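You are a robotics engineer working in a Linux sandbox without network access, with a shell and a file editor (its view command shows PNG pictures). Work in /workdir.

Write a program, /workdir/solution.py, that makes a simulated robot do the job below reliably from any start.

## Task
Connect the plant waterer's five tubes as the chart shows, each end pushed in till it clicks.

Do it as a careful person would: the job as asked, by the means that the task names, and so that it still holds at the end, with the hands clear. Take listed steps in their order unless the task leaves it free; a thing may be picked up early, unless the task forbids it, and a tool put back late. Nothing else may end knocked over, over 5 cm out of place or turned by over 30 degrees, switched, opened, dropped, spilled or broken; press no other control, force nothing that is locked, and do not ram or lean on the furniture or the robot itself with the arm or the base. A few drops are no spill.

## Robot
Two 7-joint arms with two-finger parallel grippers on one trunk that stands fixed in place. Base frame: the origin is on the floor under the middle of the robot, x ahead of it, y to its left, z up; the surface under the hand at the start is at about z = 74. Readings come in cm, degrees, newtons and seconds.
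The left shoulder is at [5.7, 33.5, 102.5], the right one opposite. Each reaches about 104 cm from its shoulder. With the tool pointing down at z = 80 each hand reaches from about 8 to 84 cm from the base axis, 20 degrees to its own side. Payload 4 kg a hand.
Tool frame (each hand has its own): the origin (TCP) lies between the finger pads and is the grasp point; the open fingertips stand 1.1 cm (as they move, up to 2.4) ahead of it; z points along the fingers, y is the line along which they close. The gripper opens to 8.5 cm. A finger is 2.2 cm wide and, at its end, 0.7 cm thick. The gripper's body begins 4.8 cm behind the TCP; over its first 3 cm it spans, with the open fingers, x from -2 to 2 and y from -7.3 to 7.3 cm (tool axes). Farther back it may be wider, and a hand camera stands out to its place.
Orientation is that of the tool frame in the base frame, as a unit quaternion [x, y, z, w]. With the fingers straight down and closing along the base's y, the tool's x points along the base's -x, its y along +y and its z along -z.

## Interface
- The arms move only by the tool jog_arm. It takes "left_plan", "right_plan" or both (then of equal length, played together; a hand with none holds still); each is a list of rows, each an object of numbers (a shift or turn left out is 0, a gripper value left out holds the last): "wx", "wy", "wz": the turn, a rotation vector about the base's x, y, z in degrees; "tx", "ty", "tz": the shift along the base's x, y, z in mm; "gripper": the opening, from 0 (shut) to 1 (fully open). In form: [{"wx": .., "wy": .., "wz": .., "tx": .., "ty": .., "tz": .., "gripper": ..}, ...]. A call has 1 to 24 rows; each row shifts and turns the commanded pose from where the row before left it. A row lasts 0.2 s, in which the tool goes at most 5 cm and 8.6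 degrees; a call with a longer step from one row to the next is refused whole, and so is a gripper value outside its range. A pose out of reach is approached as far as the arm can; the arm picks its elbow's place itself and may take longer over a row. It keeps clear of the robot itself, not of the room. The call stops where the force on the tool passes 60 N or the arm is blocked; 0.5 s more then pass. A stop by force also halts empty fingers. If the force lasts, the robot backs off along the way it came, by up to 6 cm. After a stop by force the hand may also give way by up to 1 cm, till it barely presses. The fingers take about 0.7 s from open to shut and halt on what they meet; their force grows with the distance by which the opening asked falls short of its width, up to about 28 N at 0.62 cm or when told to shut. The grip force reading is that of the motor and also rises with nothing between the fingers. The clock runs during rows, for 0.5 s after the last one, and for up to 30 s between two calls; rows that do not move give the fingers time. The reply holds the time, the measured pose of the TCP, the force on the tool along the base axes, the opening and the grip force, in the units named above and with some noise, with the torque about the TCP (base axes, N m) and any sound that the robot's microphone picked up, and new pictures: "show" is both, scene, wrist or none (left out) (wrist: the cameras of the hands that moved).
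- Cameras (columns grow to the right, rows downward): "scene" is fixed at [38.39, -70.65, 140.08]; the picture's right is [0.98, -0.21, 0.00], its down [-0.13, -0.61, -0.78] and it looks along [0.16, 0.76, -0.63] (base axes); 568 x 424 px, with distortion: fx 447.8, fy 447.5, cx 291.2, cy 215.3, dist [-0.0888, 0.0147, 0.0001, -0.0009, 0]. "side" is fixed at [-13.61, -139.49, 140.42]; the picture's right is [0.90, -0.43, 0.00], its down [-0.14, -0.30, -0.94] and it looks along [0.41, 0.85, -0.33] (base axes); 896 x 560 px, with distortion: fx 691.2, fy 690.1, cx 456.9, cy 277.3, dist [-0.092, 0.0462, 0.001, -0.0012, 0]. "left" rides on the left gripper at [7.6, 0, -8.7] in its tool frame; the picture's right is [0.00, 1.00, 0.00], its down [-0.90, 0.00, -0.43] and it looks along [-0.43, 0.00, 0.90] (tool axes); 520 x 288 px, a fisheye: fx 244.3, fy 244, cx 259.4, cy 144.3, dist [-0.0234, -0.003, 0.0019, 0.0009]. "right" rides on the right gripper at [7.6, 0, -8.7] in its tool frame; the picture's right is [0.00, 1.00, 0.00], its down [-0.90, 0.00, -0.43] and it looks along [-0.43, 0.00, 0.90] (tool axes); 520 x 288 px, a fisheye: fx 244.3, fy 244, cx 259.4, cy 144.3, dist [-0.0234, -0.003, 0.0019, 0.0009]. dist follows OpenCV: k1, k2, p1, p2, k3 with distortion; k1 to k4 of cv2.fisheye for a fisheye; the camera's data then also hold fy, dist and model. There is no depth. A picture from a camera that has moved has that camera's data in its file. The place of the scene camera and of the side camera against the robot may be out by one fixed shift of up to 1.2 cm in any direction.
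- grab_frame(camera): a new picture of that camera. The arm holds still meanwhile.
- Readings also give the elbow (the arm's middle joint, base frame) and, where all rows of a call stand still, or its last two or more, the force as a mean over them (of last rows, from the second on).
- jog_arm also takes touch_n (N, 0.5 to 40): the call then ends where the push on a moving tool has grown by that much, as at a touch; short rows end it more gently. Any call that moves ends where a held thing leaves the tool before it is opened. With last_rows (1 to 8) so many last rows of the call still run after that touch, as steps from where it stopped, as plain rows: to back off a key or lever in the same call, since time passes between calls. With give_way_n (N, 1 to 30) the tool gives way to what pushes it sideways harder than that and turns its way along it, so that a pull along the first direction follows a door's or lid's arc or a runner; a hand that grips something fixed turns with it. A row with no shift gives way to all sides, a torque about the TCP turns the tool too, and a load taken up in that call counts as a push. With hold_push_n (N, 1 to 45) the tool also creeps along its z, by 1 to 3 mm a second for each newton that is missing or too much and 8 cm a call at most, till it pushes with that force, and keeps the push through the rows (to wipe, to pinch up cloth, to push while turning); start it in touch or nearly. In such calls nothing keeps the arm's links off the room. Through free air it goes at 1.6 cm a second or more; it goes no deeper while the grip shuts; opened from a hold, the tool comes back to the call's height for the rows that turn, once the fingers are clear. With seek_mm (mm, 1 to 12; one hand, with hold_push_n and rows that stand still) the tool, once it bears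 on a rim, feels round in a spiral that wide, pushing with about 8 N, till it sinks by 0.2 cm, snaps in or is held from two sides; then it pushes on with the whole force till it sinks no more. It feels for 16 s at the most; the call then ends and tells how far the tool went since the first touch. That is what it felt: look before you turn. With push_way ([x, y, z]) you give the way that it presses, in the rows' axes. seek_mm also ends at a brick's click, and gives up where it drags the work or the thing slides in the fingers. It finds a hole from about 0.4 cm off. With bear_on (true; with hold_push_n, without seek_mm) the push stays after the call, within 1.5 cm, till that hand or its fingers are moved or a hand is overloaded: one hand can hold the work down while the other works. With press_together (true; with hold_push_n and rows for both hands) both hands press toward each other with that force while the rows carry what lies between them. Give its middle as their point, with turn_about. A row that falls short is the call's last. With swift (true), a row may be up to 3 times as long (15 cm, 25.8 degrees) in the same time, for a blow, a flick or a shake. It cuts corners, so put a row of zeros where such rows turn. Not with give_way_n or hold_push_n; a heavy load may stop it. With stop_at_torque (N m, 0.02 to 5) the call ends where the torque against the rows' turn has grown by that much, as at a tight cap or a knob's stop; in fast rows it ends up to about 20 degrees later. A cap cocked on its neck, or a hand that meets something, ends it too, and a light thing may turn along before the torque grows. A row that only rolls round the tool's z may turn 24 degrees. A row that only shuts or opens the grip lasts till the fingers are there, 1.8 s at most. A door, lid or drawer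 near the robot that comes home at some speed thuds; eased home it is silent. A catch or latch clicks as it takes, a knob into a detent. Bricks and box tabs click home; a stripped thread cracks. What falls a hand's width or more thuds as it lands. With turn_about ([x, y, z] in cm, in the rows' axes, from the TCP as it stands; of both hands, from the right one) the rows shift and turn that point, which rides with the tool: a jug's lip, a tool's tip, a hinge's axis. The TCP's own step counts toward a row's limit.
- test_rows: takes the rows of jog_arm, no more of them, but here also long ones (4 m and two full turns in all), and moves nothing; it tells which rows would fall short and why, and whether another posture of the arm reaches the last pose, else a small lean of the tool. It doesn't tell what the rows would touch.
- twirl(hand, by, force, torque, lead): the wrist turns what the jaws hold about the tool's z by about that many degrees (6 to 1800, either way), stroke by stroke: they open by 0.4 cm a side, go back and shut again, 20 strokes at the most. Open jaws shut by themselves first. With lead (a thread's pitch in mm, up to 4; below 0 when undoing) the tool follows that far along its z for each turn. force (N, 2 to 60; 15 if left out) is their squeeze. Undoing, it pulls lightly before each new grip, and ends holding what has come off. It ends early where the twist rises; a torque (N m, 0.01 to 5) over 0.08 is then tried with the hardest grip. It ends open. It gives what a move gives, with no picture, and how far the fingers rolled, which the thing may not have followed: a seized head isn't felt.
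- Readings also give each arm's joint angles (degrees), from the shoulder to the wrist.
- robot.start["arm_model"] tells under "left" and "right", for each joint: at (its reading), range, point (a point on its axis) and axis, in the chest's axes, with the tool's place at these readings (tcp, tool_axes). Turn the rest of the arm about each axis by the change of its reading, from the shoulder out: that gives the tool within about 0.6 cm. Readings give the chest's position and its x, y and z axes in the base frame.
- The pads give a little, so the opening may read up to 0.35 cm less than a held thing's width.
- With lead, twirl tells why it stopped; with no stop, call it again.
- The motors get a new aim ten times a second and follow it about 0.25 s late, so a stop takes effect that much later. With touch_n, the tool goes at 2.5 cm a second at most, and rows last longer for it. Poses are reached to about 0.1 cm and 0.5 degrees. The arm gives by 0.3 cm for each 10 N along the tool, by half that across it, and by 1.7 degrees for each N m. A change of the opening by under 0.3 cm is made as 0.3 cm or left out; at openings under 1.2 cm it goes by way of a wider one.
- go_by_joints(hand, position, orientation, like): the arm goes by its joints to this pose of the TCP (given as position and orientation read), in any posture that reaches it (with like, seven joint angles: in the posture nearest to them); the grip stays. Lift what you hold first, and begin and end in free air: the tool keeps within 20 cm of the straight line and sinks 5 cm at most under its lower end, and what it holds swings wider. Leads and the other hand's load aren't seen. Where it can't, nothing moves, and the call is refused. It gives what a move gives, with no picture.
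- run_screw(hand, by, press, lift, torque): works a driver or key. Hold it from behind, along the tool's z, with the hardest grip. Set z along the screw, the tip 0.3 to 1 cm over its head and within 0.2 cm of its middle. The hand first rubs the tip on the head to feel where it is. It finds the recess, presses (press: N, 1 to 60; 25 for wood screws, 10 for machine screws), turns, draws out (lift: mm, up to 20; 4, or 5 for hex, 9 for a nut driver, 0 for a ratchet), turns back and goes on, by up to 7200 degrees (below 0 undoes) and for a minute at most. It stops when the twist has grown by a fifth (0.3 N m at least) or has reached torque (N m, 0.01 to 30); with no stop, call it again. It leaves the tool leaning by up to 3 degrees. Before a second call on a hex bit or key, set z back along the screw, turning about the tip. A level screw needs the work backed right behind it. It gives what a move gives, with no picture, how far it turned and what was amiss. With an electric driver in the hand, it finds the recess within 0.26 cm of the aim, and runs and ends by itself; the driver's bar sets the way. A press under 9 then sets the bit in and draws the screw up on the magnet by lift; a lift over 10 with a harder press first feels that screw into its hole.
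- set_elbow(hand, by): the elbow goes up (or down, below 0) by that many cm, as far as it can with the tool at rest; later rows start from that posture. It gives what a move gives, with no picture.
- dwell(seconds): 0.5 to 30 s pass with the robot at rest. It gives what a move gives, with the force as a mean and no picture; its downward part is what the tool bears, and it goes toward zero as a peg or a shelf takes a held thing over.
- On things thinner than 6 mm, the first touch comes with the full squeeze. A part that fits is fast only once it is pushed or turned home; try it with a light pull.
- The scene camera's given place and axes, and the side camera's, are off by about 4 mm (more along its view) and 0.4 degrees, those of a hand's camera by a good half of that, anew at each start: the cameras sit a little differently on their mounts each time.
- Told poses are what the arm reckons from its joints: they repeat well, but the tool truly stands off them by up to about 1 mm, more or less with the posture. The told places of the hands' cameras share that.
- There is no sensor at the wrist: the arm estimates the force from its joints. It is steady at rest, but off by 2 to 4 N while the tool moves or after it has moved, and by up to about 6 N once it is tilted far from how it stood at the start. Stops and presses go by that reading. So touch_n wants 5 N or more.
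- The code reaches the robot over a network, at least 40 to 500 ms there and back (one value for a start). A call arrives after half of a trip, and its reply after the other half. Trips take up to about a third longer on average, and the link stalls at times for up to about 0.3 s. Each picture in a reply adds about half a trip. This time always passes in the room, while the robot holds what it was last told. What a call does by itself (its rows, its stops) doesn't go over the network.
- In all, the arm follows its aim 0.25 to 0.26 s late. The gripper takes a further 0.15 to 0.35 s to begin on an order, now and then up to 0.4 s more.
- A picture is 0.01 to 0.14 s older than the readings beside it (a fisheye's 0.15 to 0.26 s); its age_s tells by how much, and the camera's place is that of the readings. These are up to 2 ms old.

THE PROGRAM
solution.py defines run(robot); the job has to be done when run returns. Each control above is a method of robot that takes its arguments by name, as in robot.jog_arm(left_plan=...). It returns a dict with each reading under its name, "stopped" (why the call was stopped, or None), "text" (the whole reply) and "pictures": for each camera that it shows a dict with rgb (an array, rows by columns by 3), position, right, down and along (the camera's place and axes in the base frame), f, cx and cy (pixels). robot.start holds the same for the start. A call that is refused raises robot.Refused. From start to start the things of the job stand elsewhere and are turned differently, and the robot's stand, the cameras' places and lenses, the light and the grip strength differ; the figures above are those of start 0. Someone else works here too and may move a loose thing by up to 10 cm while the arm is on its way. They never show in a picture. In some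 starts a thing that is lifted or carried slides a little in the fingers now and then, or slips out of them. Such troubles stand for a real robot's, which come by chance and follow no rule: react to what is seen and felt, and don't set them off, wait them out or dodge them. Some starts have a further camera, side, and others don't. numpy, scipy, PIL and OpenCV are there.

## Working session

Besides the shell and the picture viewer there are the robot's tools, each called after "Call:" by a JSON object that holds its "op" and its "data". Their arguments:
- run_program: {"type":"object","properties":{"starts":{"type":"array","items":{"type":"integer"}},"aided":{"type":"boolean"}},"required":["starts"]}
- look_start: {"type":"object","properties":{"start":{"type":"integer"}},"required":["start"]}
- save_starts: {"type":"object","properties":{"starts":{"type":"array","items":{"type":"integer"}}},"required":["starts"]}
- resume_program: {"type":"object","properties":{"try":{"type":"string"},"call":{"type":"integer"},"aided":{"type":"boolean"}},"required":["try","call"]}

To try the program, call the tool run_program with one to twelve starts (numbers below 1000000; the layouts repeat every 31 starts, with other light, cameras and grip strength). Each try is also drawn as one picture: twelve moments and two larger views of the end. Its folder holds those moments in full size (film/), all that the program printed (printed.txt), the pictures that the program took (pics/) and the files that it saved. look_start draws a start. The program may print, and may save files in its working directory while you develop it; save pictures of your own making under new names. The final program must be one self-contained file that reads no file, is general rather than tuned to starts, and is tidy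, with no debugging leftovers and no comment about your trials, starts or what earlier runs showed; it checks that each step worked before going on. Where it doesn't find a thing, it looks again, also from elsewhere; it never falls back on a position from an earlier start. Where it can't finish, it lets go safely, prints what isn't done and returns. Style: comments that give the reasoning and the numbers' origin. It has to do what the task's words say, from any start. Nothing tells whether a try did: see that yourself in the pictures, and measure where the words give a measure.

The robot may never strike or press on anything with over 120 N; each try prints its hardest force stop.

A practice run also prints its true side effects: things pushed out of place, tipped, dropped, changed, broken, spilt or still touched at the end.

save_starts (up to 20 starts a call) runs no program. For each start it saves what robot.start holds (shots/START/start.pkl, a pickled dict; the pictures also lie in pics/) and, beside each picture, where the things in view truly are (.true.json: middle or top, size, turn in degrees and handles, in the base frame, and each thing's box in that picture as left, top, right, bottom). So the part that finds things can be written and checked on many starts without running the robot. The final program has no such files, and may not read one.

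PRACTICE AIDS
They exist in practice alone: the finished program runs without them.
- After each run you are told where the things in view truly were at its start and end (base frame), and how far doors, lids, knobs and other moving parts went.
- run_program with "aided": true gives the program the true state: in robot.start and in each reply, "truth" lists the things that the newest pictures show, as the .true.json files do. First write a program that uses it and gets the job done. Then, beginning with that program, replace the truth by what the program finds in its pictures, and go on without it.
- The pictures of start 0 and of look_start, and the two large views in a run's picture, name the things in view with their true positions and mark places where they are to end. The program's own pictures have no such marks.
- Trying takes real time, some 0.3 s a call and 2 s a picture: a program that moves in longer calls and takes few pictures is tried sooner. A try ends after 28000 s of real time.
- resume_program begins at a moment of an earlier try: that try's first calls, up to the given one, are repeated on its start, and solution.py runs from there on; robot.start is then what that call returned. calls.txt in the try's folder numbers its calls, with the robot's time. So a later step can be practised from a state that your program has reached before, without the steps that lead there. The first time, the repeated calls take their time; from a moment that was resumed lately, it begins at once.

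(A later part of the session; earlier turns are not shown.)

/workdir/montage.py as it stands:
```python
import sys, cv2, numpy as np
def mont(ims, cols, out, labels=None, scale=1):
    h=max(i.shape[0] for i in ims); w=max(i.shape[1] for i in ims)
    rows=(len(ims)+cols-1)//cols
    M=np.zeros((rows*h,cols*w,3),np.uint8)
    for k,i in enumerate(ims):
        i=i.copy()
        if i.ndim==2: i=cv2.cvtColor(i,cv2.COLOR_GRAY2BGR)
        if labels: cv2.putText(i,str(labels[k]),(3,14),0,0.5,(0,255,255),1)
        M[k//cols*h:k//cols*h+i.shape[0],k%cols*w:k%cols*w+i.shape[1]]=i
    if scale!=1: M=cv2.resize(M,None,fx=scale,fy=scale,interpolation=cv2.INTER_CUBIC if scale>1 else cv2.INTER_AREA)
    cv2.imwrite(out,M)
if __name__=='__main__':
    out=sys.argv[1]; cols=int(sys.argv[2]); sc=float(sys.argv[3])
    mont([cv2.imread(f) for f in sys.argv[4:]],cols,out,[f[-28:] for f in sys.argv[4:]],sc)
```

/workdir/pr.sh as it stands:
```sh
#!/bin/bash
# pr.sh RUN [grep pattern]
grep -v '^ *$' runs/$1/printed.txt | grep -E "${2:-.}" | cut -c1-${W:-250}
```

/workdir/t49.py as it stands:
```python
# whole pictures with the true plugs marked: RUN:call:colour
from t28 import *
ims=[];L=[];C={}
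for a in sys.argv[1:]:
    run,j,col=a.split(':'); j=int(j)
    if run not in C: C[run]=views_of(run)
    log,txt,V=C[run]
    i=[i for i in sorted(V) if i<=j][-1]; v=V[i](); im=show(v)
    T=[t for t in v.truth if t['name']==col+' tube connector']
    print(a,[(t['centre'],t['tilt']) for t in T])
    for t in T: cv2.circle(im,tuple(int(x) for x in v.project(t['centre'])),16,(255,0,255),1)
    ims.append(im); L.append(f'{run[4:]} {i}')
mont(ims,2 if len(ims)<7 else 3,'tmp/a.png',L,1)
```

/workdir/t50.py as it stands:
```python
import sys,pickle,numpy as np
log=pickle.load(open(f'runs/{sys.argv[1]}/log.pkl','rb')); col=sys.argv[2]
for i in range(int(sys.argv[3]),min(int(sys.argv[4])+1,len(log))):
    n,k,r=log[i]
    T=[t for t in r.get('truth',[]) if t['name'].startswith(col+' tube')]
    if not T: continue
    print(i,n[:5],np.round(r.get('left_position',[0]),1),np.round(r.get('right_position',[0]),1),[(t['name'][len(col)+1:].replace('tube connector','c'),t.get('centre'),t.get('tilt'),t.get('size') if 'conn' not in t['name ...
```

```bash
cd /workdir && W=230 ./pr.sh 024_start112 | grep -v "recheck\|fit \|NEW\|mount\|hover" | awk '/DONE/{n++} n>=4' | cut -c1-215 | head -70; python3 t50.py 024_start112 black 300 400 | cut -c1-200 | awk 'NR%2==0'
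```

```text
[306 640s] DONE green
[314 653s] found {'black': (array([38.52, 28.13]), 1.0, 0.0)}
[320 672s] grasps [(array([39., 28.]), 90, (0.0, 2.8), 0.4), (array([35., 22.]), 90, (0.0, 2.8), 0.5), (array([39., 28.]), 90, (0.0, 1.9), 0.7), (array([35., 22.]), 90, (0.0, 1.9), 0.8), (array([39., 28.]), 90, (1.2
[323 682s] near 0.0 2.8 [38.62 28.12 74.68] [38.59 28.2  74.68] [ 0.95 -0.33 -0.03] 0.95 true [38.6 28.3 74.7]
[325 688s] picked l [38.49 28.27 76.64] F[ 0.53 -2.14  1.71] w1.39 q[-28  45 -50 130  69  35 123] [-0.  0.  2.] [-0.04 -0.03  1.94]
[336 711s] viewed l [ 51.09  13.14 121.35] F[ 0.  -2.7  1.9] w1.35 q[-24  26 -55  60  -5  88  60] | r [ 41.62  -0.95 112.57] F[-3.   2.7  0.3] w8.51 q[  5  17 -71  94  51  72  99] [-0.23 -0.04  1.89]
[336 711s] hanging [ 52.    4.  102.5] [ 56.44   3.81 102.07] [ 0.11  0.29 -0.95] 0.86 true [ 56.7   3.9 101.9]
[340 721s] close [ 56.55   3.96 101.65] [ 0.1   0.29 -0.95] 0.69 true [ 0.15 -0.06  0.25]
[344 726s] took r [ 55.45   3.35 103.29] F[-3.55  2.51 -0.47] w1.39 q[  6  30 -55 101  78  42  76] [0.25 0.   2.  ] true [0.01 0.02 1.95]
[345 729s] swap l [ 46.83   5.11 107.5 ] F[-0.6 -3.9  0.4] w1.35 q[-21  24 -56  90  -5  58  57] | r [ 39.53  -5.7  117.45] F[-2.1 -0.2 -1.1] w1.39 q[  4  32 -72  59  29 109 112] [ 0.03 -0.01  1.95]
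[353 747s] viewed l [ 42.69   4.25 112.47] F[-0.4 -3.2  0.3] w8.48 q[ -31   20  -66   91  -12   62 -118] | r [ 39.56  -5.71 117.43] F[-1.3  0.8 -1.2] w1.39 q[  4  32 -72  59  29 108 112] [-0.04  0.    1.93]
[353 747s] hanging [ 47.15  -6.4  102.5 ] [ 46.56  -1.16 103.97] [-0.27 -0.04 -0.96] 0.8 true [ 46.6  -1.  103.9]
[357 753s] close [ 46.54  -1.05 104.02] [-0.28 -0.02 -0.96] 0.81 true [ 0.06  0.05 -0.12]
[361 759s] took l [ 47.1   -0.07 105.8 ] F[ 1.62 -3.36  1.32] w1.39 q[ -13   38  -55   79   -7   67 -128] [ 0.3  -0.    2.02] true [0.41 0.02 2.13]
[363 763s] over l [ 56.53  28.31 103.99] F[-0.5 -5.4  0.7] w1.39 q[-45  41 -58  77  -1  72 -98] | r [ 38.23  10.04 106.91] F[-1.6  0.8 -0.9] w1.39 q[ 28  38 -63  70  48  89  97] [ 0.4  -0.    2.15] [ 0.03 -0.07  1.9
[373 772s] port [41.59 10.28 79.6 ] [42.03 10.34 79.73] 0.88 slide -0.43
black tube: the plug has slid in the right hand
[373 772s] MISHAP the plug has slid in the right hand l [59.97 28.57 93.53] F[-0.3 -4.8 -0.6] w1.39 q[-41  51 -52  79   4  62 -94] | r [37.98 13.66 87.94] F[-2.5  2.   0.1] w1.39 q[ 44  48 -47  96  78  69  58]
[375 778s] swap l [ 49.83   9.77 117.47] F[ 2.  -2.5 -0.7] w1.39 q[  14   33  -38   42   23  112 -142] | r [ 39.93   1.26 107.45] F[-3.1  1.5 -0.9] w1.39 q[ 12  25 -68  91  49  76  95] [ 0.33 -0.03  2.09]
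[383 790s] viewed l [ 49.81   9.76 117.47] F[ 0.7 -3.6  0.3] w1.39 q[  14   33  -38   42   23  112 -142] | r [ 40.91  -2.51 112.47] F[-2.8  2.   0.3] w8.51 q[ -2  15 -75  97  49  70 100] [ 0.34 -0.01  2.09]
[383 790s] hanging [ 51.38   2.38 102.5 ] [47.84  2.53 97.58] [ 0.09  0.35 -0.93] 1.0 true [47.9  2.7 97.5]
[387 799s] close [47.74  2.56 97.67] [ 0.11  0.35 -0.93] 0.78 true [ 0.16  0.14 -0.17]
[391 805s] took r [46.55  1.9  99.21] F[-3.87  2.63  0.14] w1.39 q[ 10  24 -53 120  94  39  45] [0.14 0.   2.01] true [ 0.2  -0.04  2.28]
[393 808s] over l [ 56.54  28.25 103.92] F[ 0.4 -4.1  0.8] w1.39 q[-44  40 -54  77  -4  72 -96] | r [ 38.47  10.18 106.8 ] F[-1.6  0.9 -1. ] w1.39 q[ 29  37 -62  70  47  88  98] [ 0.32 -0.02  2.12] [0.18 0.01 2.33]
[403 817s] port [42.03 10.34 79.6 ] [42.09 10.34 79.65] 0.84 slide 0.05
[403 817s] port [56.8 24.9 85.2] [56.46 24.82 85.12] 0.99 slide -0.05
   [407 826.3] jog_arm stopped: stopped in row 17 (right hand): the force on the tool changed by as much as was asked; the commanded pose now lies on the row's line, as far along as the tool got | []
[407 826s] pushed right (0.12, 0, 0) [-0.24  0.02 -0.65] [-0.8  4.4 -1.2] 1.39 0 [-0.02 -0.05  2.07]
   [408 829.5] jog_arm stopped: stopped in row 13 (right hand): the force on the tool changed by as much as was asked; the commanded pose now lies on the row's line, as far along as the tool got | []
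[408 830s] pushed right (0.12, 0, 0.5) [-0.67 -0.01 -0.96] [-0.6  1.9  0.9] 1.39 0 [-0.44 -0.    1.99]
   [409 831.9] jog_arm stopped: stopped in row 10 (right hand): the force on the tool changed by as much as was asked; the commanded pose now lies on the row's line, as far along as the tool got | []
[409 832s] pushed right (0.12, 0, -0.5) [-0.62  0.03 -0.94] [-0.6  1.7  0.1] 1.39 0 [-0.53 -0.02  1.97]
   [412 839.0] jog_arm stopped: stopped in row 20 (right hand): the force on the tool changed by as much as was asked; the commanded pose now lies on the row's line, as far along as the tool got | []
[412 839s] pushed right (0.4, 0, 0) [-0.59 -0.01 -0.87] [-2.9  1.6  0.8] 1.39 0 [-0.51  0.    1.9 ]
   [413 841.8] jog_arm stopped: stopped in row 11 (right hand): the force on the tool changed by as much as was asked; the commanded pose now lies on the row's line, as far along as the tool got | []
[413 842s] pushed right (0.4, 0, 0.5) [-0.67 -0.02 -0.92] [-3.4  1.6  1. ] 1.39 0 [-0.59 -0.05  1.92]
   [414 844.2] jog_arm stopped: stopped in row 10 (right hand): the force on the tool changed by as much as was asked; the commanded pose now lies on the row's line, as far along as the tool got | []
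[414 844s] pushed right (0.4, 0, -0.5) [-0.64  0.01 -0.91] [-2.2  2.1  0.6] 1.39 0 [-0.57 -0.05  1.92]
   [417 851.2] jog_arm stopped: stopped in row 17 (right hand): the force on the tool changed by as much as was asked; the commanded pose now lies on the row's line, as far along as the tool got | []
[417 851s] pushed right (-0.15, 0, 0) [ 0.06 -0.02 -0.52] [-2.7  0.9  2.7] 1.39 0 [-0.52  0.    1.97]
   [418 855.5] jog_arm stopped: stopped in row 19 (right hand): the force on the tool changed by as much as was asked; the commanded pose now lies on the row's line, as far along as the tool got | []
[418 856s] pushed right (-0.15, 0, 0.5) [-1.29 -0.09 -1.64] [-2.2  1.9  0.8] 1.39 0 [-0.52 -0.05  1.7 ]
   [419 858.1] jog_arm stopped: stopped in row 10 (right hand): the force on the tool changed by as much as was asked; the commanded pose now lies on the row's line, as far along as the tool got | []
[419 858s] pushed right (-0.15, 0, -0.5) [-1.25 -0.04 -1.66] [-3.5  3.3  1.1] 1.39 0 [-0.52  0.02  1.69]
   [422 866.1] jog_arm stopped: stopped in row 22 (right hand): the force on the tool changed by as much as was asked; the commanded pose now lies on the row's line, as far along as the tool got | []
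[422 866s] pushed right (0.12, 0.25, 0) [-0.77 -0.56 -1.56] [-3.7  1.3  1.7] 1.35 0 [-0.5   0.04  1.66]
   [423 869.0] jog_arm stopped: stopped in row 12 (right hand): the force on the tool changed by as much as was asked; the commanded pose now lies on the row's line, as far along as the tool got | []
[423 869s] pushed right (0.12, 0.25, 0.5) [-0.86 -0.59 -1.67] [-2.7  1.6 -0.3] 1.35 0 [-0.5   0.02  1.65]
   [424 871.5] jog_arm stopped: stopped in row 10 (right hand): the force on the tool changed by as much as was asked; the commanded pose now lies on the row's line, as far along as the tool got | []
[424 872s] pushed right (0.12, 0.25, -0.5) [-0.84 -0.52 -1.69] [-3.6  0.7  1.8] 1.35 0 [-0.58 -0.03  1.69]
   [427 880.1] jog_arm stopped: stopped in row 24 (right hand): the force on the tool changed by as much as was asked; the commanded pose now lies on the row's line, as far along as the tool got | []
[427 880s] pushed right (0.12, -0.25, 0) [-0.7  -0.1  -1.67] [-4.8  2.   2. ] 1.35 0 [-0.52 -0.03  1.66]
   [428 882.9] jog_arm stopped: stopped in row 12 (right hand): the force on the tool changed by as much as was asked; the commanded pose now lies on the row's line, as far along as the tool got | []
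[428 883s] pushed right (0.12, -0.25, 0.5) [-0.77 -0.11 -1.72] [-2.6  2.9  0.8] 1.35 0 [-0.59  0.01  1.66]
   [429 885.5] jog_arm stopped: stopped in row 10 (right hand): the force on the tool changed by as much as was asked; the commanded pose now lies on the row's line, as far along as the tool got | []
[429 886s] pushed right (0.12, -0.25, -0.5) [-0.73 -0.02 -1.77] [-2.3  2.6 -0.2] 1.35 0 [-0.61  0.05  1.6 ]
   [432 893.8] jog_arm stopped: stopped in row 24 (right hand): the force on the tool changed by as much as was asked; the commanded pose now lies on the row's line, as far along as the tool got | []
[432 894s] pushed right (0.65, 0, 0) [-1.   -0.41 -1.71] [-2.5  2.1  0.5] 1.35 0 [-0.59  0.    1.66]
   [433 896.6] jog_arm stopped: stopped in row 11 (right hand): the force on the tool changed by as much as was asked; the commanded pose now lies on the row's line, as far along as the tool got | []
[433 897s] pushed right (0.65, 0, 0.5) [-1.05 -0.49 -1.77] [-2.2  3.3  0.1] 1.35 0 [-0.58  0.03  1.6 ]
   [434 899.0] jog_arm stopped: stopped in row 10 (right hand): the force on the tool changed by as much as was asked; the commanded pose now lies on the row's line, as far along as the tool got | []
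[434 899s] pushed right (0.65, 0, -0.5) [-0.98 -0.43 -1.78] [-2.   2.5  1.6] 1.35 0 [-0.63 -0.01  1.62]
   [437 907.1] jog_arm stopped: stopped in row 21 (right hand): the force on the tool changed by as much as was asked; the commanded pose now lies on the row's line, as far along as the tool got | []
[437 907s] pushed right (-0.4, 0, 0) [ 0.24 -0.22 -1.21] [-3.5  2.2  0.8] 1.35 0 [-0.68  0.03  1.6 ]
   [438 909.9] jog_arm stopped: stopped in row 11 (right hand): the force on the tool changed by as much as was asked; the commanded pose now lies on the row's line, as far along as the tool got | []
[438 910s] pushed right (-0.4, 0, 0.5) [ 0.18 -0.22 -1.2 ] [-2.7  2.4  1.3] 1.35 0 [-0.63  0.    1.59]
   [439 912.3] jog_arm stopped: stopped in row 9 (right hand): the force on the tool changed by as much as was asked; the commanded pose now lies on the row's line, as far along as the tool got | []
[439 912s] pushed right (-0.4, 0, -0.5) [ 0.18 -0.19 -1.2 ] [-3.6  1.6  1.9] 1.35 0 [-0.63 -0.01  1.59]
black tube: the plug didn't click
[439 912s] MISHAP the plug didn't click l [56.39 25.85 89.44] F[-0.4 -3.8 -0.5] w1.39 q[-41  50 -50  91   1  50 -92] | r [41.02  9.9  82.15] F[-3.6  1.6  1.9] w1.35 q[ 47  48 -33 107  89  56  42]
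301 jog_a [41.4 -5.  87.1] [52.4 -7.4 89.3] [('tube', [28.5, 29.2, 74.4], None, None), ('c', [38.6, 28.3, 74.7], 90, ''), ('c', [35.2, 22.1, 74.7], 90, '')]
303 jog_a [41.1 -4.9 82.3] [52.3 -7.5 86.1] [('tube', [28.5, 29.2, 74.4], None, None), ('c', [38.6, 28.3, 74.7], 90, ''), ('c', [35.2, 22.1, 74.7], 90, '')]
305 jog_a [41.1 -4.9 82.3] [52.2 -7.6 84.9] [('tube', [28.5, 29.2, 74.4], None, None), ('c', [38.6, 28.3, 74.7], 90, ''), ('c', [35.2, 22.1, 74.7], 90, '')]
307 jog_a [37.5 -5.  87.1] [ 50.8 -10.8  89.8] [('tube', [28.5, 29.2, 74.4], None, None), ('c', [38.6, 28.3, 74.7], 90, ''), ('c', [35.2, 22.1, 74.7], 90, '')]
309 jog_a [ 44.  25. 112.] [ 44. -25. 112.] [('tube', [28.5, 29.2, 74.4], None, None), ('c', [38.6, 28.3, 74.7], 90, ''), ('c', [35.2, 22.1, 74.7], 90, '')]
311 jog_a [ 44.  25. 112.] [ 42. -27. 114.] [('tube', [28.5, 29.2, 74.4], None, None), ('c', [38.6, 28.3, 74.7], 90, ''), ('c', [35.2, 22.1, 74.7], 90, '')]
313 jog_a [ 38.   24.7 106.1] [ 42. -27. 114.] [('tube', [28.5, 29.2, 74.4], None, None), ('c', [38.6, 28.3, 74.7], 90, ''), ('c', [35.2, 22.1, 74.7], 90, '')]
315 go_by [ 38.   24.7 106.1] [ 42. -27. 114.] [('tube', [28.5, 29.2, 74.4], None, None), ('c', [38.6, 28.3, 74.7], 90, ''), ('c', [35.2, 22.1, 74.7], 90, '')]
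317 jog_a [ 39.9  32.9 101. ] [ 42. -27. 114.] [('tube', [28.5, 29.2, 74.4], None, None), ('c', [38.6, 28.3, 74.7], 90, ''), ('c', [35.2, 22.1, 74.7], 90, '')]
319 jog_a [ 37.1  23.4 101. ] [ 42. -27. 114.] [('tube', [28.5, 29.2, 74.4], None, None), ('c', [38.6, 28.3, 74.7], 90, ''), ('c', [35.2, 22.1, 74.7], 90, '')]
321 jog_a [ 38.2  28.2 101. ] [ 42. -27. 114.] [('tube', [28.5, 29.2, 74.4], None, None), ('c', [38.6, 28.3, 74.7], 90, ''), ('c', [35.2, 22.1, 74.7], 90, '')]
323 grab_ [0] [0] [('tube', [28.5, 29.2, 74.4], None, None), ('c', [38.6, 28.3, 74.7], 90, ''), ('c', [35.2, 22.1, 74.7], 90, '')]
325 jog_a [38.5 28.3 76.6] [ 42. -27. 114.] [('tube', [28.5, 29.2, 74.4], None, None), ('c', [38.6, 28.2, 74.7], 90, ''), ('c', [35.2, 22.1, 74.7], 90, '')]
327 jog_a [40.  22.7 84.6] [ 42. -27. 114.] [('tube', [30.7, 24.1, 78.8], None, None), ('c', [40.2, 22.6, 82.7], 92, ''), ('c', [38.2, 18.5, 75.0], 76, '')]
329 jog_a [ 46.   20.9 119. ] [ 42. -27. 114.] [('tube', [36.9, 23.8, 107.1], None, None), ('c', [46.2, 20.5, 117.1], 97, ''), ('c', [34.9, 18.9, 93.1], 20, '')]
331 go_by [ 51.1  13.2 121.3] [ 40.9   7.1 112.5] [('tube', [53.3, 1.8, 115.1], None, None), ('c', [51.2, 12.4, 119.6], 62, ''), ('c', [56.7, 3.9, 101.9], 18, '')]
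333 dwell [ 51.1  13.2 121.4] [ 40.8   7.  112.5] [('tube', [53.3, 1.8, 115.1], None, None), ('c', [51.2, 12.4, 119.6], 62, ''), ('c', [56.7, 3.9, 101.9], 18, '')]
335 jog_a [ 51.1  13.1 121.4] [ 41.6  -1.  112.6] [('tube', [53.3, 1.8, 115.1], None, None), ('c', [51.2, 12.4, 119.6], 62, ''), ('c', [56.7, 3.9, 101.9], 18, '')]
337 jog_a [ 51.1  13.2 121.4] [ 51.3  -2.1 107.2] [('tube', [53.3, 1.8, 115.1], None, None), ('c', [51.2, 12.4, 119.6], 62, ''), ('c', [56.7, 3.9, 101.9], 18, '')]
339 jog_a [ 51.1  13.2 121.3] [ 50.6   5.  109.3] [('tube', [53.3, 1.8, 115.1], None, None), ('c', [51.2, 12.4, 119.6], 62, ''), ('c', [56.7, 3.9, 101.9], 18, '')]
341 jog_a [ 51.1  13.2 121.4] [ 52.1   2.  106.9] [('tube', [53.3, 1.8, 115.1], None, None), ('c', [51.2, 12.4, 119.6], 62, ''), ('c', [56.7, 3.9, 101.9], 18, '')]
343 grab_ [0] [0] [('tube', [53.3, 1.8, 115.1], None, None), ('c', [51.2, 12.4, 119.6], 62, ''), ('c', [56.7, 3.9, 101.9], 18, '')]
345 jog_a [ 46.8   5.1 107.5] [ 39.5  -5.7 117.4] [('tube', [46.6, -1.4, 115.9], None, None), ('c', [46.9, 4.4, 105.8], 62, ''), ('c', [39.4, -5.7, 115.5], 37, '')]
347 jog_a [ 46.6   9.6 114.6] [ 39.6  -5.7 117.4] [('tube', [48.0, -2.4, 115.5], None, None), ('c', [44.8, -1.2, 103.3], 22, ''), ('c', [39.5, -5.7, 115.5], 37, '')]
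349 jog_a [ 50.8   4.5 112.5] [ 39.6  -5.7 117.4] [('tube', [48.5, -2.6, 116.2], None, None), ('c', [46.6, -1.0, 103.9], 16, ''), ('c', [39.5, -5.7, 115.5], 37, '')]
351 grab_ [0] [0] [('tube', [48.5, -2.6, 116.2], None, None), ('c', [46.6, -1.0, 103.9], 16, ''), ('c', [39.5, -5.7, 115.5], 37, '')]
353 grab_ [0] [0] [('tube', [48.5, -2.6, 116.2], None, None), ('c', [46.6, -1.0, 103.9], 16, ''), ('c', [39.5, -5.7, 115.5], 37, '')]
355 grab_ [0] [0] [('tube', [48.5, -2.7, 116.2], None, None), ('c', [46.6, -1.0, 103.9], 16, ''), ('c', [39.5, -5.7, 115.5], 37, '')]
357 grab_ [0] [0] [('tube', [48.5, -2.7, 116.2], None, None), ('c', [46.6, -1.0, 103.9], 16, ''), ('c', [39.5, -5.7, 115.5], 37, '')]
359 jog_a [ 4.710e+01 -1.000e-01  1.058e+02] [ 39.6  -5.7 117.4] [('tube', [48.5, -2.7, 116.2], None, None), ('c', [46.6, -1.0, 103.9], 16, ''), ('c', [39.5, -5.7, 115.5], 37, '')]
361 jog_a [ 4.710e+01 -1.000e-01  1.058e+02] [ 39.6  -5.7 117.4] [('tube', [48.5, -2.6, 116.2], None, None), ('c', [46.6, -1.0, 103.9], 16, ''), ('c', [39.5, -5.7, 115.5], 37, '')]
363 grab_ [0] [0] [('tube', [49.0, 18.6, 110.0], None, None), ('c', [56.6, 27.4, 102.0], 1, ''), ('c', [38.7, 10.0, 105.0], 20, '')]
365 jog_a [56.5 28.2 99.1] [38.2 10.1 93.4] [('tube', [47.7, 18.2, 100.8], None, None), ('c', [56.5, 27.3, 97.1], 1, ''), ('c', [39.3, 10.2, 91.8], 0, '')]
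367 grab_ [0] [0] [('tube', [47.7, 18.2, 100.8], None, None), ('c', [56.5, 27.3, 97.2], 1, ''), ('c', [39.3, 10.2, 91.8], 0, '')]
369 grab_ [0] [0] [('tube', [46.1, 16.4, 95.4], None, None), ('c', [53.0, 27.1, 91.8], 1, ''), ('c', [39.4, 6.7, 86.4], 0, '')]
371 jog_a [60.  28.6 93.5] [38.  13.7 87.9] [('tube', [49.4, 20.2, 94.9], None, None), ('c', [60.0, 27.6, 91.6], 1, ''), ('c', [39.1, 13.7, 86.3], 2, '')]
373 grab_ [0] [0] [('tube', [49.4, 20.2, 95.0], None, None), ('c', [60.0, 27.7, 91.6], 1, ''), ('c', [39.1, 13.7, 86.3], 2, '')]
375 jog_a [ 49.8   9.8 117.5] [ 39.9   1.3 107.4] [('tube', [46.3, 1.0, 117.2], None, None), ('c', [49.7, 10.2, 115.4], 39, ''), ('c', [40.7, 1.3, 105.7], 11, '')]
377 jog_a [ 49.8   9.8 117.5] [ 35.4  -7.  114.6] [('tube', [49.6, 1.1, 111.3], None, None), ('c', [49.7, 10.2, 115.4], 39, ''), ('c', [50.6, 3.1, 96.9], 24, '')]
379 jog_a [ 49.8   9.8 117.5] [ 40.3   5.4 112.5] [('tube', [48.5, 0.9, 111.8], None, None), ('c', [49.7, 10.2, 115.4], 39, ''), ('c', [47.9, 2.7, 97.5], 21, '')]
381 grab_ [0] [0] [('tube', [48.5, 0.9, 111.8], None, None), ('c', [49.7, 10.2, 115.4], 39, ''), ('c', [47.9, 2.7, 97.5], 21, '')]
383 grab_ [0] [0] [('tube', [48.5, 0.9, 111.8], None, None), ('c', [49.7, 10.2, 115.4], 39, ''), ('c', [47.9, 2.7, 97.5], 21, '')]
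385 grab_ [0] [0] [('tube', [48.5, 0.9, 111.8], None, None), ('c', [49.7, 10.2, 115.4], 39, ''), ('c', [47.9, 2.7, 97.5], 21, '')]
387 grab_ [0] [0] [('tube', [48.5, 0.9, 111.8], None, None), ('c', [49.7, 10.2, 115.4], 39, ''), ('c', [47.9, 2.7, 97.5], 21, '')]
389 jog_a [ 49.8   9.8 117.5] [46.5  1.9 99.2] [('tube', [48.5, 0.9, 111.8], None, None), ('c', [49.7, 10.2, 115.4], 39, ''), ('c', [47.9, 2.7, 97.5], 21, '')]
391 jog_a [ 49.8   9.8 117.5] [46.6  1.9 99.2] [('tube', [48.5, 0.9, 111.8], None, None), ('c', [49.7, 10.2, 115.4], 39, ''), ('c', [47.9, 2.6, 97.5], 21, '')]
393 grab_ [0] [0] [('tube', [49.1, 18.5, 109.8], None, None), ('c', [56.6, 27.3, 102.0], 1, ''), ('c', [38.9, 10.2, 104.5], 21, '')]
395 jog_a [56.5 28.2 99.2] [38.4 10.2 93.4] [('tube', [47.9, 18.2, 100.7], None, None), ('c', [56.6, 27.3, 97.2], 1, ''), ('c', [39.6, 10.2, 91.4], 0, '')]
397 grab_ [0] [0] [('tube', [47.9, 18.2, 100.7], None, None), ('c', [56.6, 27.3, 97.2], 1, ''), ('c', [39.6, 10.2, 91.4], 0, '')]
399 grab_ [0] [0] [('tube', [46.3, 16.4, 95.2], None, None), ('c', [53.1, 27.1, 91.7], 1, ''), ('c', [39.9, 6.7, 85.9], 1, '')]
```

```bash
cd /workdir && W=230 ./pr.sh 024_start112 | grep -v "recheck\|NEW\|mount\|hover" | awk '/didn.t click/{n++} n>=2' | cut -c1-215 | head -60; python3 t50.py 024_start112 black 440 600 | cut -c1-200 | awk 'NR%4==0'; ls runs/024_start112
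```

```text
[439 912s] MISHAP the plug didn't click l [56.39 25.85 89.44] F[-0.4 -3.8 -0.5] w1.39 q[-41  50 -50  91   1  50 -92] | r [41.02  9.9  82.15] F[-3.6  1.6  1.9] w1.35 q[ 47  48 -33 107  89  56  42]
[441 918s] swap l [ 49.79   9.78 117.38] F[-0.1 -1.9  0.9] w1.39 q[  15   33  -36   43   22  111 -141] | r [ 39.95   1.27 107.4 ] F[-2.5  1.3  0.6] w1.35 q[ 20  21 -54  90  43  73  99] [0.3 0.  2.2]
[449 929s] viewed l [ 49.76   9.81 117.41] F[ 0.5 -4.   0.3] w1.39 q[  15   33  -36   43   22  111 -141] | r [ 40.98  -2.51 112.45] F[-2.4  2.2 -0.2] w8.51 q[ -3  16 -78  97  51  71  99] [ 0.39 -0.06  2.14]
[449 929s] fit 0.59
[449 929s] fit 0.41
black tube: the hanging plug isn't in sight
[449 929s] MISHAP the hanging plug isn't in sight l [ 49.76   9.81 117.41] F[ 0.5 -4.   0.3] w1.39 q[  15   33  -36   43   22  111 -141] | r [ 40.98  -2.51 112.45] F[-2.4  2.2 -0.2] w8.51 q[ -3  16 -78  97  51  71  
[454 935s] viewed l [ 49.73   9.8  117.39] F[-1.3 -3.6  0.3] w1.39 q[  15   33  -36   43   22  111 -141] | r [ 40.93  -2.58 112.45] F[-2.6  2.1 -0.1] w8.51 q[ -2  16 -77  97  51  72  99] [ 0.3  -0.05  2.11]
[454 935s] fit 0.86
[454 935s] hanging [ 51.38   2.38 102.5 ] [46.41  4.89 97.72] [ 0.54  0.57 -0.61] 0.86 true [46.6  5.  97.7]
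[458 947s] fit 0.83
[458 947s] close [46.36  5.02 97.72] [ 0.55  0.59 -0.59] 0.83 true [ 0.24 -0.02 -0.02]
[462 952s] took r [44.49  4.14 98.34] F[-3.9   3.02  0.44] w1.45 q[ 43  44 -38 134 125  92 -22] [0.33 0.   2.13] true [0.31 0.05 2.83]
[464 956s] over l [ 56.24  28.2  104.  ] F[ 1.3 -5.5  2.4] w1.39 q[-43  38 -52  78  -6  72 -94] | r [ 38.67  10.15 107.06] F[-0.8  1.5 -0.5] w1.45 q[ 28  38 -64  69  49  90  98] [ 0.28 -0.03  2.13] [0.32 0.12 2.88]
[474 965s] port [42.09 10.34 79.6 ] [42.02 10.31 79.65] 0.83 slide -0.5
black tube: the plug has slid in the right hand
[474 965s] MISHAP the plug has slid in the right hand l [59.58 28.5  93.66] F[ 0.4 -4.5 -0.8] w1.39 q[-39  49 -48  80  -1  61 -91] | r [38.39 13.63 88.05] F[-2.7  0.7  1. ] w1.45 q[ 44  48 -48  96  78  70  59]
[476 971s] swap l [ 49.72   9.82 117.41] F[ 0.1 -3.  -0.3] w1.35 q[  16   32  -34   43   20  111 -141] | r [ 39.9    1.4  107.53] F[-1.9  0.7  0.3] w1.45 q[ 12  26 -69  91  50  77  95] [ 0.37 -0.02  2.14]
[484 983s] viewed l [ 49.7    9.79 117.53] F[-0.5 -1.9  0. ] w1.35 q[  16   32  -34   43   20  111 -140] | r [ 40.97  -2.59 112.52] F[-3.2  1.1  1.1] w8.48 q[ -1  15 -75  97  50  71 100] [ 0.3  -0.02  2.15]
[484 983s] fit 0.41
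[484 983s] fit 0.41
black tube: the hanging plug isn't in sight
[484 983s] MISHAP the hanging plug isn't in sight l [ 49.7    9.79 117.53] F[-0.5 -1.9  0. ] w1.35 q[  16   32  -34   43   20  111 -140] | r [ 40.97  -2.59 112.52] F[-3.2  1.1  1.1] w8.48 q[ -1  15 -75  97  50  71 1
[489 989s] viewed l [ 49.7    9.79 117.53] F[-0.8 -1.6  0. ] w1.35 q[  16   32  -34   43   20  111 -140] | r [ 40.94  -2.57 112.47] F[-4.1  1.3  0. ] w8.48 q[ -2  15 -75  97  50  70 100] [ 0.3  -0.02  2.15]
[489 989s] fit 0.98
[489 989s] hanging [ 51.38   2.38 102.5 ] [48.4   3.13 96.26] [ 0.58  0.49 -0.65] 0.98 true [48.5  3.2 96.3]
[493 1001s] fit 0.83
[493 1001s] close [48.29  3.23 96.36] [ 0.59  0.5  -0.64] 0.83 true [ 0.21 -0.03 -0.06]
black tube: the hanging plug isn't between the fingers
[496 1004s] MISHAP the hanging plug isn't between the fingers l [ 49.69   9.81 117.55] F[-0.3 -1.6 -0.1] w1.35 q[  16   32  -34   43   20  111 -140] | r [46.45  2.58 96.92] F[-3.3  3.7  0.3] w3.96 q[ 43  46 -36 133 
[503 1015s] viewed l [ 49.7    9.79 117.52] F[ 0.2 -2.2 -0.2] w1.35 q[  16   32  -34   43   20  111 -140] | r [ 41.01  -2.51 112.45] F[-3.5  1.5  0.6] w8.51 q[ -3  17 -78  96  52  72  99] [ 0.3  -0.02  2.14]
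[503 1015s] fit 0.98
[503 1015s] hanging [ 51.38   2.38 102.5 ] [48.39  3.1  96.3 ] [ 0.58  0.49 -0.65] 0.98 true [48.5  3.2 96.3]
[507 1027s] fit 0.7
[507 1027s] close [48.31  3.21 96.35] [ 0.58  0.49 -0.64] 0.7 true [ 0.19 -0.01 -0.05]
black tube: the hanging plug isn't between the fingers
[510 1030s] MISHAP the hanging plug isn't between the fingers l [ 49.7    9.81 117.54] F[ 0.4 -1.9  0.2] w1.35 q[  15   33  -36   43   22  111 -141] | r [46.49  2.59 97.02] F[-3.3  4.   0.8] w3.99 q[ 44  45 -34 133 
   [515 1068.1] jog_arm stopped: stopped in row 22 (left hand): the force on the tool changed by as much as was asked; the commanded pose now lies on the row's line, as far along as the tool got | []
[523 1080s] found {'black': (array([34.19, 18.86]), 1.0, 0.0)}
[530 1100s] grasps [(array([34., 19.]), 55, (0.0, 2.8), 0.3), (array([34., 19.]), 90, (0.0, 2.8), 0.4), (array([34., 19.]), 45, (0.0, 2.8), 0.5), (array([34., 19.]), 55, (0.0, 1.9), 0.6), (array([34., 19.]), 35, (0.
[534 1120s] near 0.0 2.8 [34.08 19.15 75.  ] [34.12 19.05 74.72] [-0.74 -0.55 -0.39] 0.8 true [34. 19. 75.]
[536 1125s] picked l [34.18 19.1  76.93] F[ 1.82 -1.28  1.39] w1.39 q[-15  46 -44 123  33  34  94] [-0.49 -0.    2.19] [-0.28  0.04  1.92]
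[540 1133s] refused it found no way there; nothing moved
[548 1151s] viewed l [ 49.72   9.78 117.47] F[ 0.  -3.1 -0.2] w1.39 q[   9   19  -15   63   -9   89 -126] | r [ 40.89  -2.57 112.53] F[-2.   1.   0.2] w8.51 q[ -2  14 -75  97  49  70 100] [-0.33 -0.    1.96]
[548 1151s] fit 0.48
[548 1151s] fit 0.59
black tube: the hanging plug isn't in sight
[548 1151s] MISHAP the hanging plug isn't in sight l [ 49.72   9.78 117.47] F[ 0.  -3.1 -0.2] w1.39 q[   9   19  -15   63   -9   89 -126] | r [ 40.89  -2.57 112.53] F[-2.   1.   0.2] w8.51 q[ -2  14 -75  97  49  70 
[553 1157s] viewed l [ 49.73   9.82 117.46] F[-0.5 -3.3 -0.4] w1.39 q[   9   19  -15   63   -9   89 -126] | r [ 40.9   -2.5  112.49] F[-2.8  2.3 -0.1] w8.51 q[ -2  15 -75  97  50  70 100] [-0.37 -0.02  1.96]
[553 1157s] fit 0.59
[553 1157s] fit 0.66
[553 1157s] hanging [ 51.38   2.38 102.5 ] [ 60.35   2.95 105.95] [ 0.24  0.48 -0.85] 0.66 true [ 56.8   6.4 100.1]
black tube: the hanging plug isn't in sight
[557 1168s] MISHAP the hanging plug isn't in sight l [ 49.83  10.26 117.64] F[-0.6  3.9  1.7] w1.39 q[   9   19  -15   63   -9   89 -125] | r [ 53.91   2.66 112.48] F[-3.2 -4.1 -1.6] w8.42 q[  0  17 -56 106  81  32 
[562 1174s] viewed l [ 49.71   9.81 117.47] F[ 0.1 -3.5  0.9] w1.35 q[   9   19  -15   63   -9   89 -126] | r [ 41.04  -2.54 112.52] F[-2.9  2.4  1.5] w8.51 q[ 15   8 -49  97  40  63 108] [-0.3   0.02  1.84]
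[562 1174s] fit 0.7
[562 1174s] hanging [ 51.38   2.38 102.5 ] [ 55.27   5.77 101.7 ] [ 0.53  0.25 -0.81] 0.7 true [ 56.7   6.4 100.8]
[566 1184s] fit 0.56
black tube: the hanging plug isn't in sight
[566 1184s] MISHAP the hanging plug isn't in sight l [ 49.72   9.82 117.47] F[ 0.3 -2.5 -0.2] w1.35 q[   9   19  -15   63   -9   89 -126] | r [ 47.13   7.9  105.97] F[-2.4  3.6  1.6] w8.51 q[ 44  29 -35 114 103  70 
443 jog_a [ 49.7   9.8 117.4] [ 35.4  -6.9 114.5] [('tube', [47.1, 1.6, 110.7], None, None), ('c', [49.6, 10.3, 115.3], 41, ''), ('c', [46.6, 5.0, 97.7], 54, '')]
447 grab_ [0] [0] [('tube', [47.1, 1.6, 110.7], None, None), ('c', [49.6, 10.3, 115.3], 41, ''), ('c', [46.6, 5.0, 97.7], 54, '')]
451 dwell [ 49.7   9.8 117.4] [ 40.2   5.4 112.5] [('tube', [47.1, 1.6, 110.7], None, None), ('c', [49.6, 10.3, 115.3], 41, ''), ('c', [46.6, 5.0, 97.7], 54, '')]
455 jog_a [ 49.7   9.8 117.4] [38.9 -0.6 97.6] [('tube', [47.1, 1.6, 110.7], None, None), ('c', [49.6, 10.3, 115.3], 41, ''), ('c', [46.6, 5.0, 97.7], 54, '')]
459 jog_a [ 49.7   9.8 117.4] [39.9  2.9 99.5] [('tube', [47.1, 1.6, 110.7], None, None), ('c', [49.6, 10.3, 115.3], 41, ''), ('c', [46.6, 5.0, 97.7], 54, '')]
463 jog_a [ 56.2  28.2 104. ] [ 38.7  10.2 107.1] [('tube', [49.7, 17.8, 109.2], None, None), ('c', [56.3, 27.3, 102.1], 2, ''), ('c', [39.1, 10.3, 104.2], 24, '')]
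467 grab_ [0] [0] [('tube', [48.6, 17.5, 100.2], None, None), ('c', [56.2, 27.2, 97.2], 2, ''), ('c', [40.0, 10.3, 91.0], 8, '')]
471 grab_ [0] [0] [('tube', [47.1, 15.9, 94.6], None, None), ('c', [52.8, 27.1, 91.7], 3, ''), ('c', [40.2, 6.9, 85.6], 8, '')]
475 jog_a [ 59.6  28.5 104. ] [ 38.5  13.6 104.1] [('tube', [51.0, 18.9, 107.6], None, None), ('c', [59.7, 27.9, 101.9], 16, ''), ('c', [39.4, 13.8, 101.4], 15, '')]
479 go_by [ 49.7   9.8 117.5] [ 40.2   5.4 112.5] [('tube', [48.0, 1.1, 110.1], None, None), ('c', [49.6, 10.3, 115.4], 44, ''), ('c', [48.5, 3.2, 96.3], 50, '')]
483 jog_a [ 49.7   9.8 117.5] [ 41.   -2.6 112.5] [('tube', [48.0, 1.1, 110.1], None, None), ('c', [49.6, 10.2, 115.4], 44, ''), ('c', [48.5, 3.2, 96.3], 50, '')]
487 grab_ [0] [0] [('tube', [48.0, 1.1, 110.1], None, None), ('c', [49.6, 10.3, 115.4], 44, ''), ('c', [48.5, 3.2, 96.3], 50, '')]
491 grab_ [0] [0] [('tube', [48.0, 1.1, 110.1], None, None), ('c', [49.6, 10.3, 115.4], 44, ''), ('c', [48.5, 3.2, 96.3], 50, '')]
495 jog_a [ 49.7   9.8 117.6] [46.4  2.6 96.9] [('tube', [48.0, 1.1, 110.1], None, None), ('c', [49.6, 10.3, 115.4], 44, ''), ('c', [48.5, 3.2, 96.3], 50, '')]
499 jog_a [ 49.7   9.8 117.5] [ 40.2   5.4 112.6] [('tube', [48.0, 1.1, 110.1], None, None), ('c', [49.6, 10.3, 115.4], 44, ''), ('c', [48.5, 3.2, 96.3], 50, '')]
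503 grab_ [0] [0] [('tube', [48.0, 1.1, 110.1], None, None), ('c', [49.6, 10.2, 115.4], 44, ''), ('c', [48.5, 3.2, 96.3], 50, '')]
507 grab_ [0] [0] [('tube', [48.0, 1.1, 110.1], None, None), ('c', [49.6, 10.3, 115.4], 44, ''), ('c', [48.5, 3.2, 96.3], 50, '')]
511 jog_a [ 49.7   9.8 117.5] [40.8  1.1 98.4] [('tube', [48.0, 1.1, 110.1], None, None), ('c', [49.6, 10.3, 115.4], 44, ''), ('c', [48.5, 3.2, 96.3], 50, '')]
515 jog_a [34.3 21.7 77.7] [ 40.8   1.1 104. ] [('tube', [36.7, 27.0, 76.4], None, None), ('c', [33.9, 21.7, 75.6], 41, ''), ('c', [34.1, 19.1, 74.9], 97, '')]
519 jog_a [ 44.   25.1 112. ] [ 44. -25. 112.] [('tube', [32.3, 27.9, 75.8], None, None), ('c', [28.3, 24.7, 75.2], 60, ''), ('c', [34.0, 19.0, 75.0], 71, '')]
523 grab_ [0] [0] [('tube', [32.3, 27.9, 75.8], None, None), ('c', [28.3, 24.7, 75.2], 60, ''), ('c', [34.0, 19.0, 75.0], 71, '')]
527 grab_ [0] [0] [('tube', [32.3, 27.9, 75.8], None, None), ('c', [28.3, 24.7, 75.2], 60, ''), ('c', [34.0, 19.0, 75.0], 71, '')]
531 go_by [ 35.6  20.2 101. ] [ 42.  -26.9 113.9] [('tube', [32.3, 27.9, 75.8], None, None), ('c', [28.3, 24.7, 75.2], 60, ''), ('c', [34.0, 19.0, 75.0], 71, '')]
535 jog_a [34.2 19.1 77. ] [ 42.  -26.9 113.9] [('tube', [32.3, 27.9, 75.8], None, None), ('c', [28.3, 24.7, 75.2], 60, ''), ('c', [34.0, 19.0, 75.0], 71, '')]
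539 jog_a [ 34.4  19.1 103.1] [ 42.  -26.9 113.9] [('tube', [37.6, 27.9, 92.2], None, None), ('c', [33.8, 28.4, 81.9], 99, ''), ('c', [34.2, 19.1, 101.1], 71, '')]
543 go_by [ 49.7   9.8 117.5] [ 40.3   5.5 112.5] [('tube', [57.1, 4.0, 110.1], None, None), ('c', [56.7, 6.2, 100.1], 103, ''), ('c', [49.9, 8.9, 115.7], 39, '')]
547 jog_a [ 49.7   9.8 117.5] [ 40.9  -2.6 112.5] [('tube', [57.1, 4.0, 110.2], None, None), ('c', [56.8, 6.3, 100.2], 103, ''), ('c', [49.9, 8.9, 115.7], 39, '')]
551 grab_ [0] [0] [('tube', [57.2, 4.1, 110.2], None, None), ('c', [56.8, 6.4, 100.1], 103, ''), ('c', [49.9, 9.0, 115.7], 39, '')]
555 grab_ [0] [0] [('tube', [57.2, 4.1, 110.2], None, None), ('c', [56.8, 6.4, 100.1], 103, ''), ('c', [49.9, 9.0, 115.7], 39, '')]
559 dwell [ 49.7   9.8 117.5] [ 40.1   5.8 112.7] [('tube', [57.3, 4.7, 110.8], None, None), ('c', [56.7, 6.4, 100.8], 103, ''), ('c', [49.9, 9.0, 115.8], 33, '')]
563 jog_a [ 49.7   9.8 117.5] [ 47.8   0.6 104.1] [('tube', [57.3, 4.7, 110.8], None, None), ('c', [56.7, 6.4, 100.8], 103, ''), ('c', [49.9, 9.0, 115.8], 33, '')]
567 go_by [ 34.8  21.  118.8] [ 45.9   9.2 106.7] [('tube', [37.6, 14.9, 114.5], None, None), ('c', [45.4, 1.8, 107.0], 69, ''), ('c', [35.1, 20.9, 117.0], 49, '')]
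571 jog_a [ 43.9  25.4 111.9] [ 44. -25. 112.] [('tube', [44.2, -18.1, 116.6], None, None), ('c', [50.4, -18.9, 108.1], 11, ''), ('c', [42.5, -18.3, 114.1], 124, '')]
calls.txt
film
film.png
log.pkl
pics
printed.txt
solution.py
```

```bash
cd /workdir && cat t35.py; sed -n 1,60p load.py; python3 t49.py 024_start112:373:black 024_start112:474:black 024_start112:496:black 024_start112:340:black
```

```text
# crops of the views around the true plugs of a colour: t35.py RUN:call:colour ...
from t28 import *
ims=[];L=[]
for a in sys.argv[1:]:
    run,j,col=a.split(':'); j=int(j)
    log,txt,V=views_of(run)
    ks=[i for i in sorted(V) if i<=j][-3:]
    for i in ks:
        v=V[i](); T=[np.array(t['centre']) for t in v.truth if t['name']==col+' tube connector']
        c=np.mean(T,0) if T else np.array([45,0,74.7])
        ims.append(crop(v,c-[2,0,0],None,half=9,size=400)); L.append(f'{run[4:]} {i}')
mont(ims,3,'tmp/a.png',L,1)
import glob,pickle,time
exec(''.join(open(f).read() for f in sorted(glob.glob('/workdir/src/*.py'))))
from montage import mont
def show(v,scale=1):
    return cv2.resize(np.clip(v.rgb[...,::-1]*125,0,255).astype(np.uint8),None,fx=scale,fy=scale,interpolation=cv2.INTER_CUBIC)
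def crop(v,centre,pts=None,half=3.0,size=220):
    c=v.project(centre); h=half/v.cm_per_pixel(centre); k=size/(2*h)
    M=np.array([[k,0,size/2-k*c[0]],[0,k,size/2-k*c[1]]])
    im=cv2.warpAffine(show(v),M,(size,size),flags=cv2.INTER_CUBIC)
    if pts is not None:
        for p in v.project(pts): cv2.circle(im,tuple(int(x) for x in np.round((M[:,:2]@p+M[:,2]))),1,(255,0,255),-1)
    return im
024_start112:373:black [([60.0, 27.7, 91.6], 1), ([39.1, 13.7, 86.3], 2)]
024_start112:474:black [([59.6, 27.6, 91.7], 3), ([39.9, 13.8, 85.6], 8)]
024_start112:496:black [([49.6, 10.3, 115.4], 44), ([48.5, 3.2, 96.3], 50)]
024_start112:340:black [([51.2, 12.4, 119.6], 62), ([56.7, 3.9, 101.9], 18)]
```

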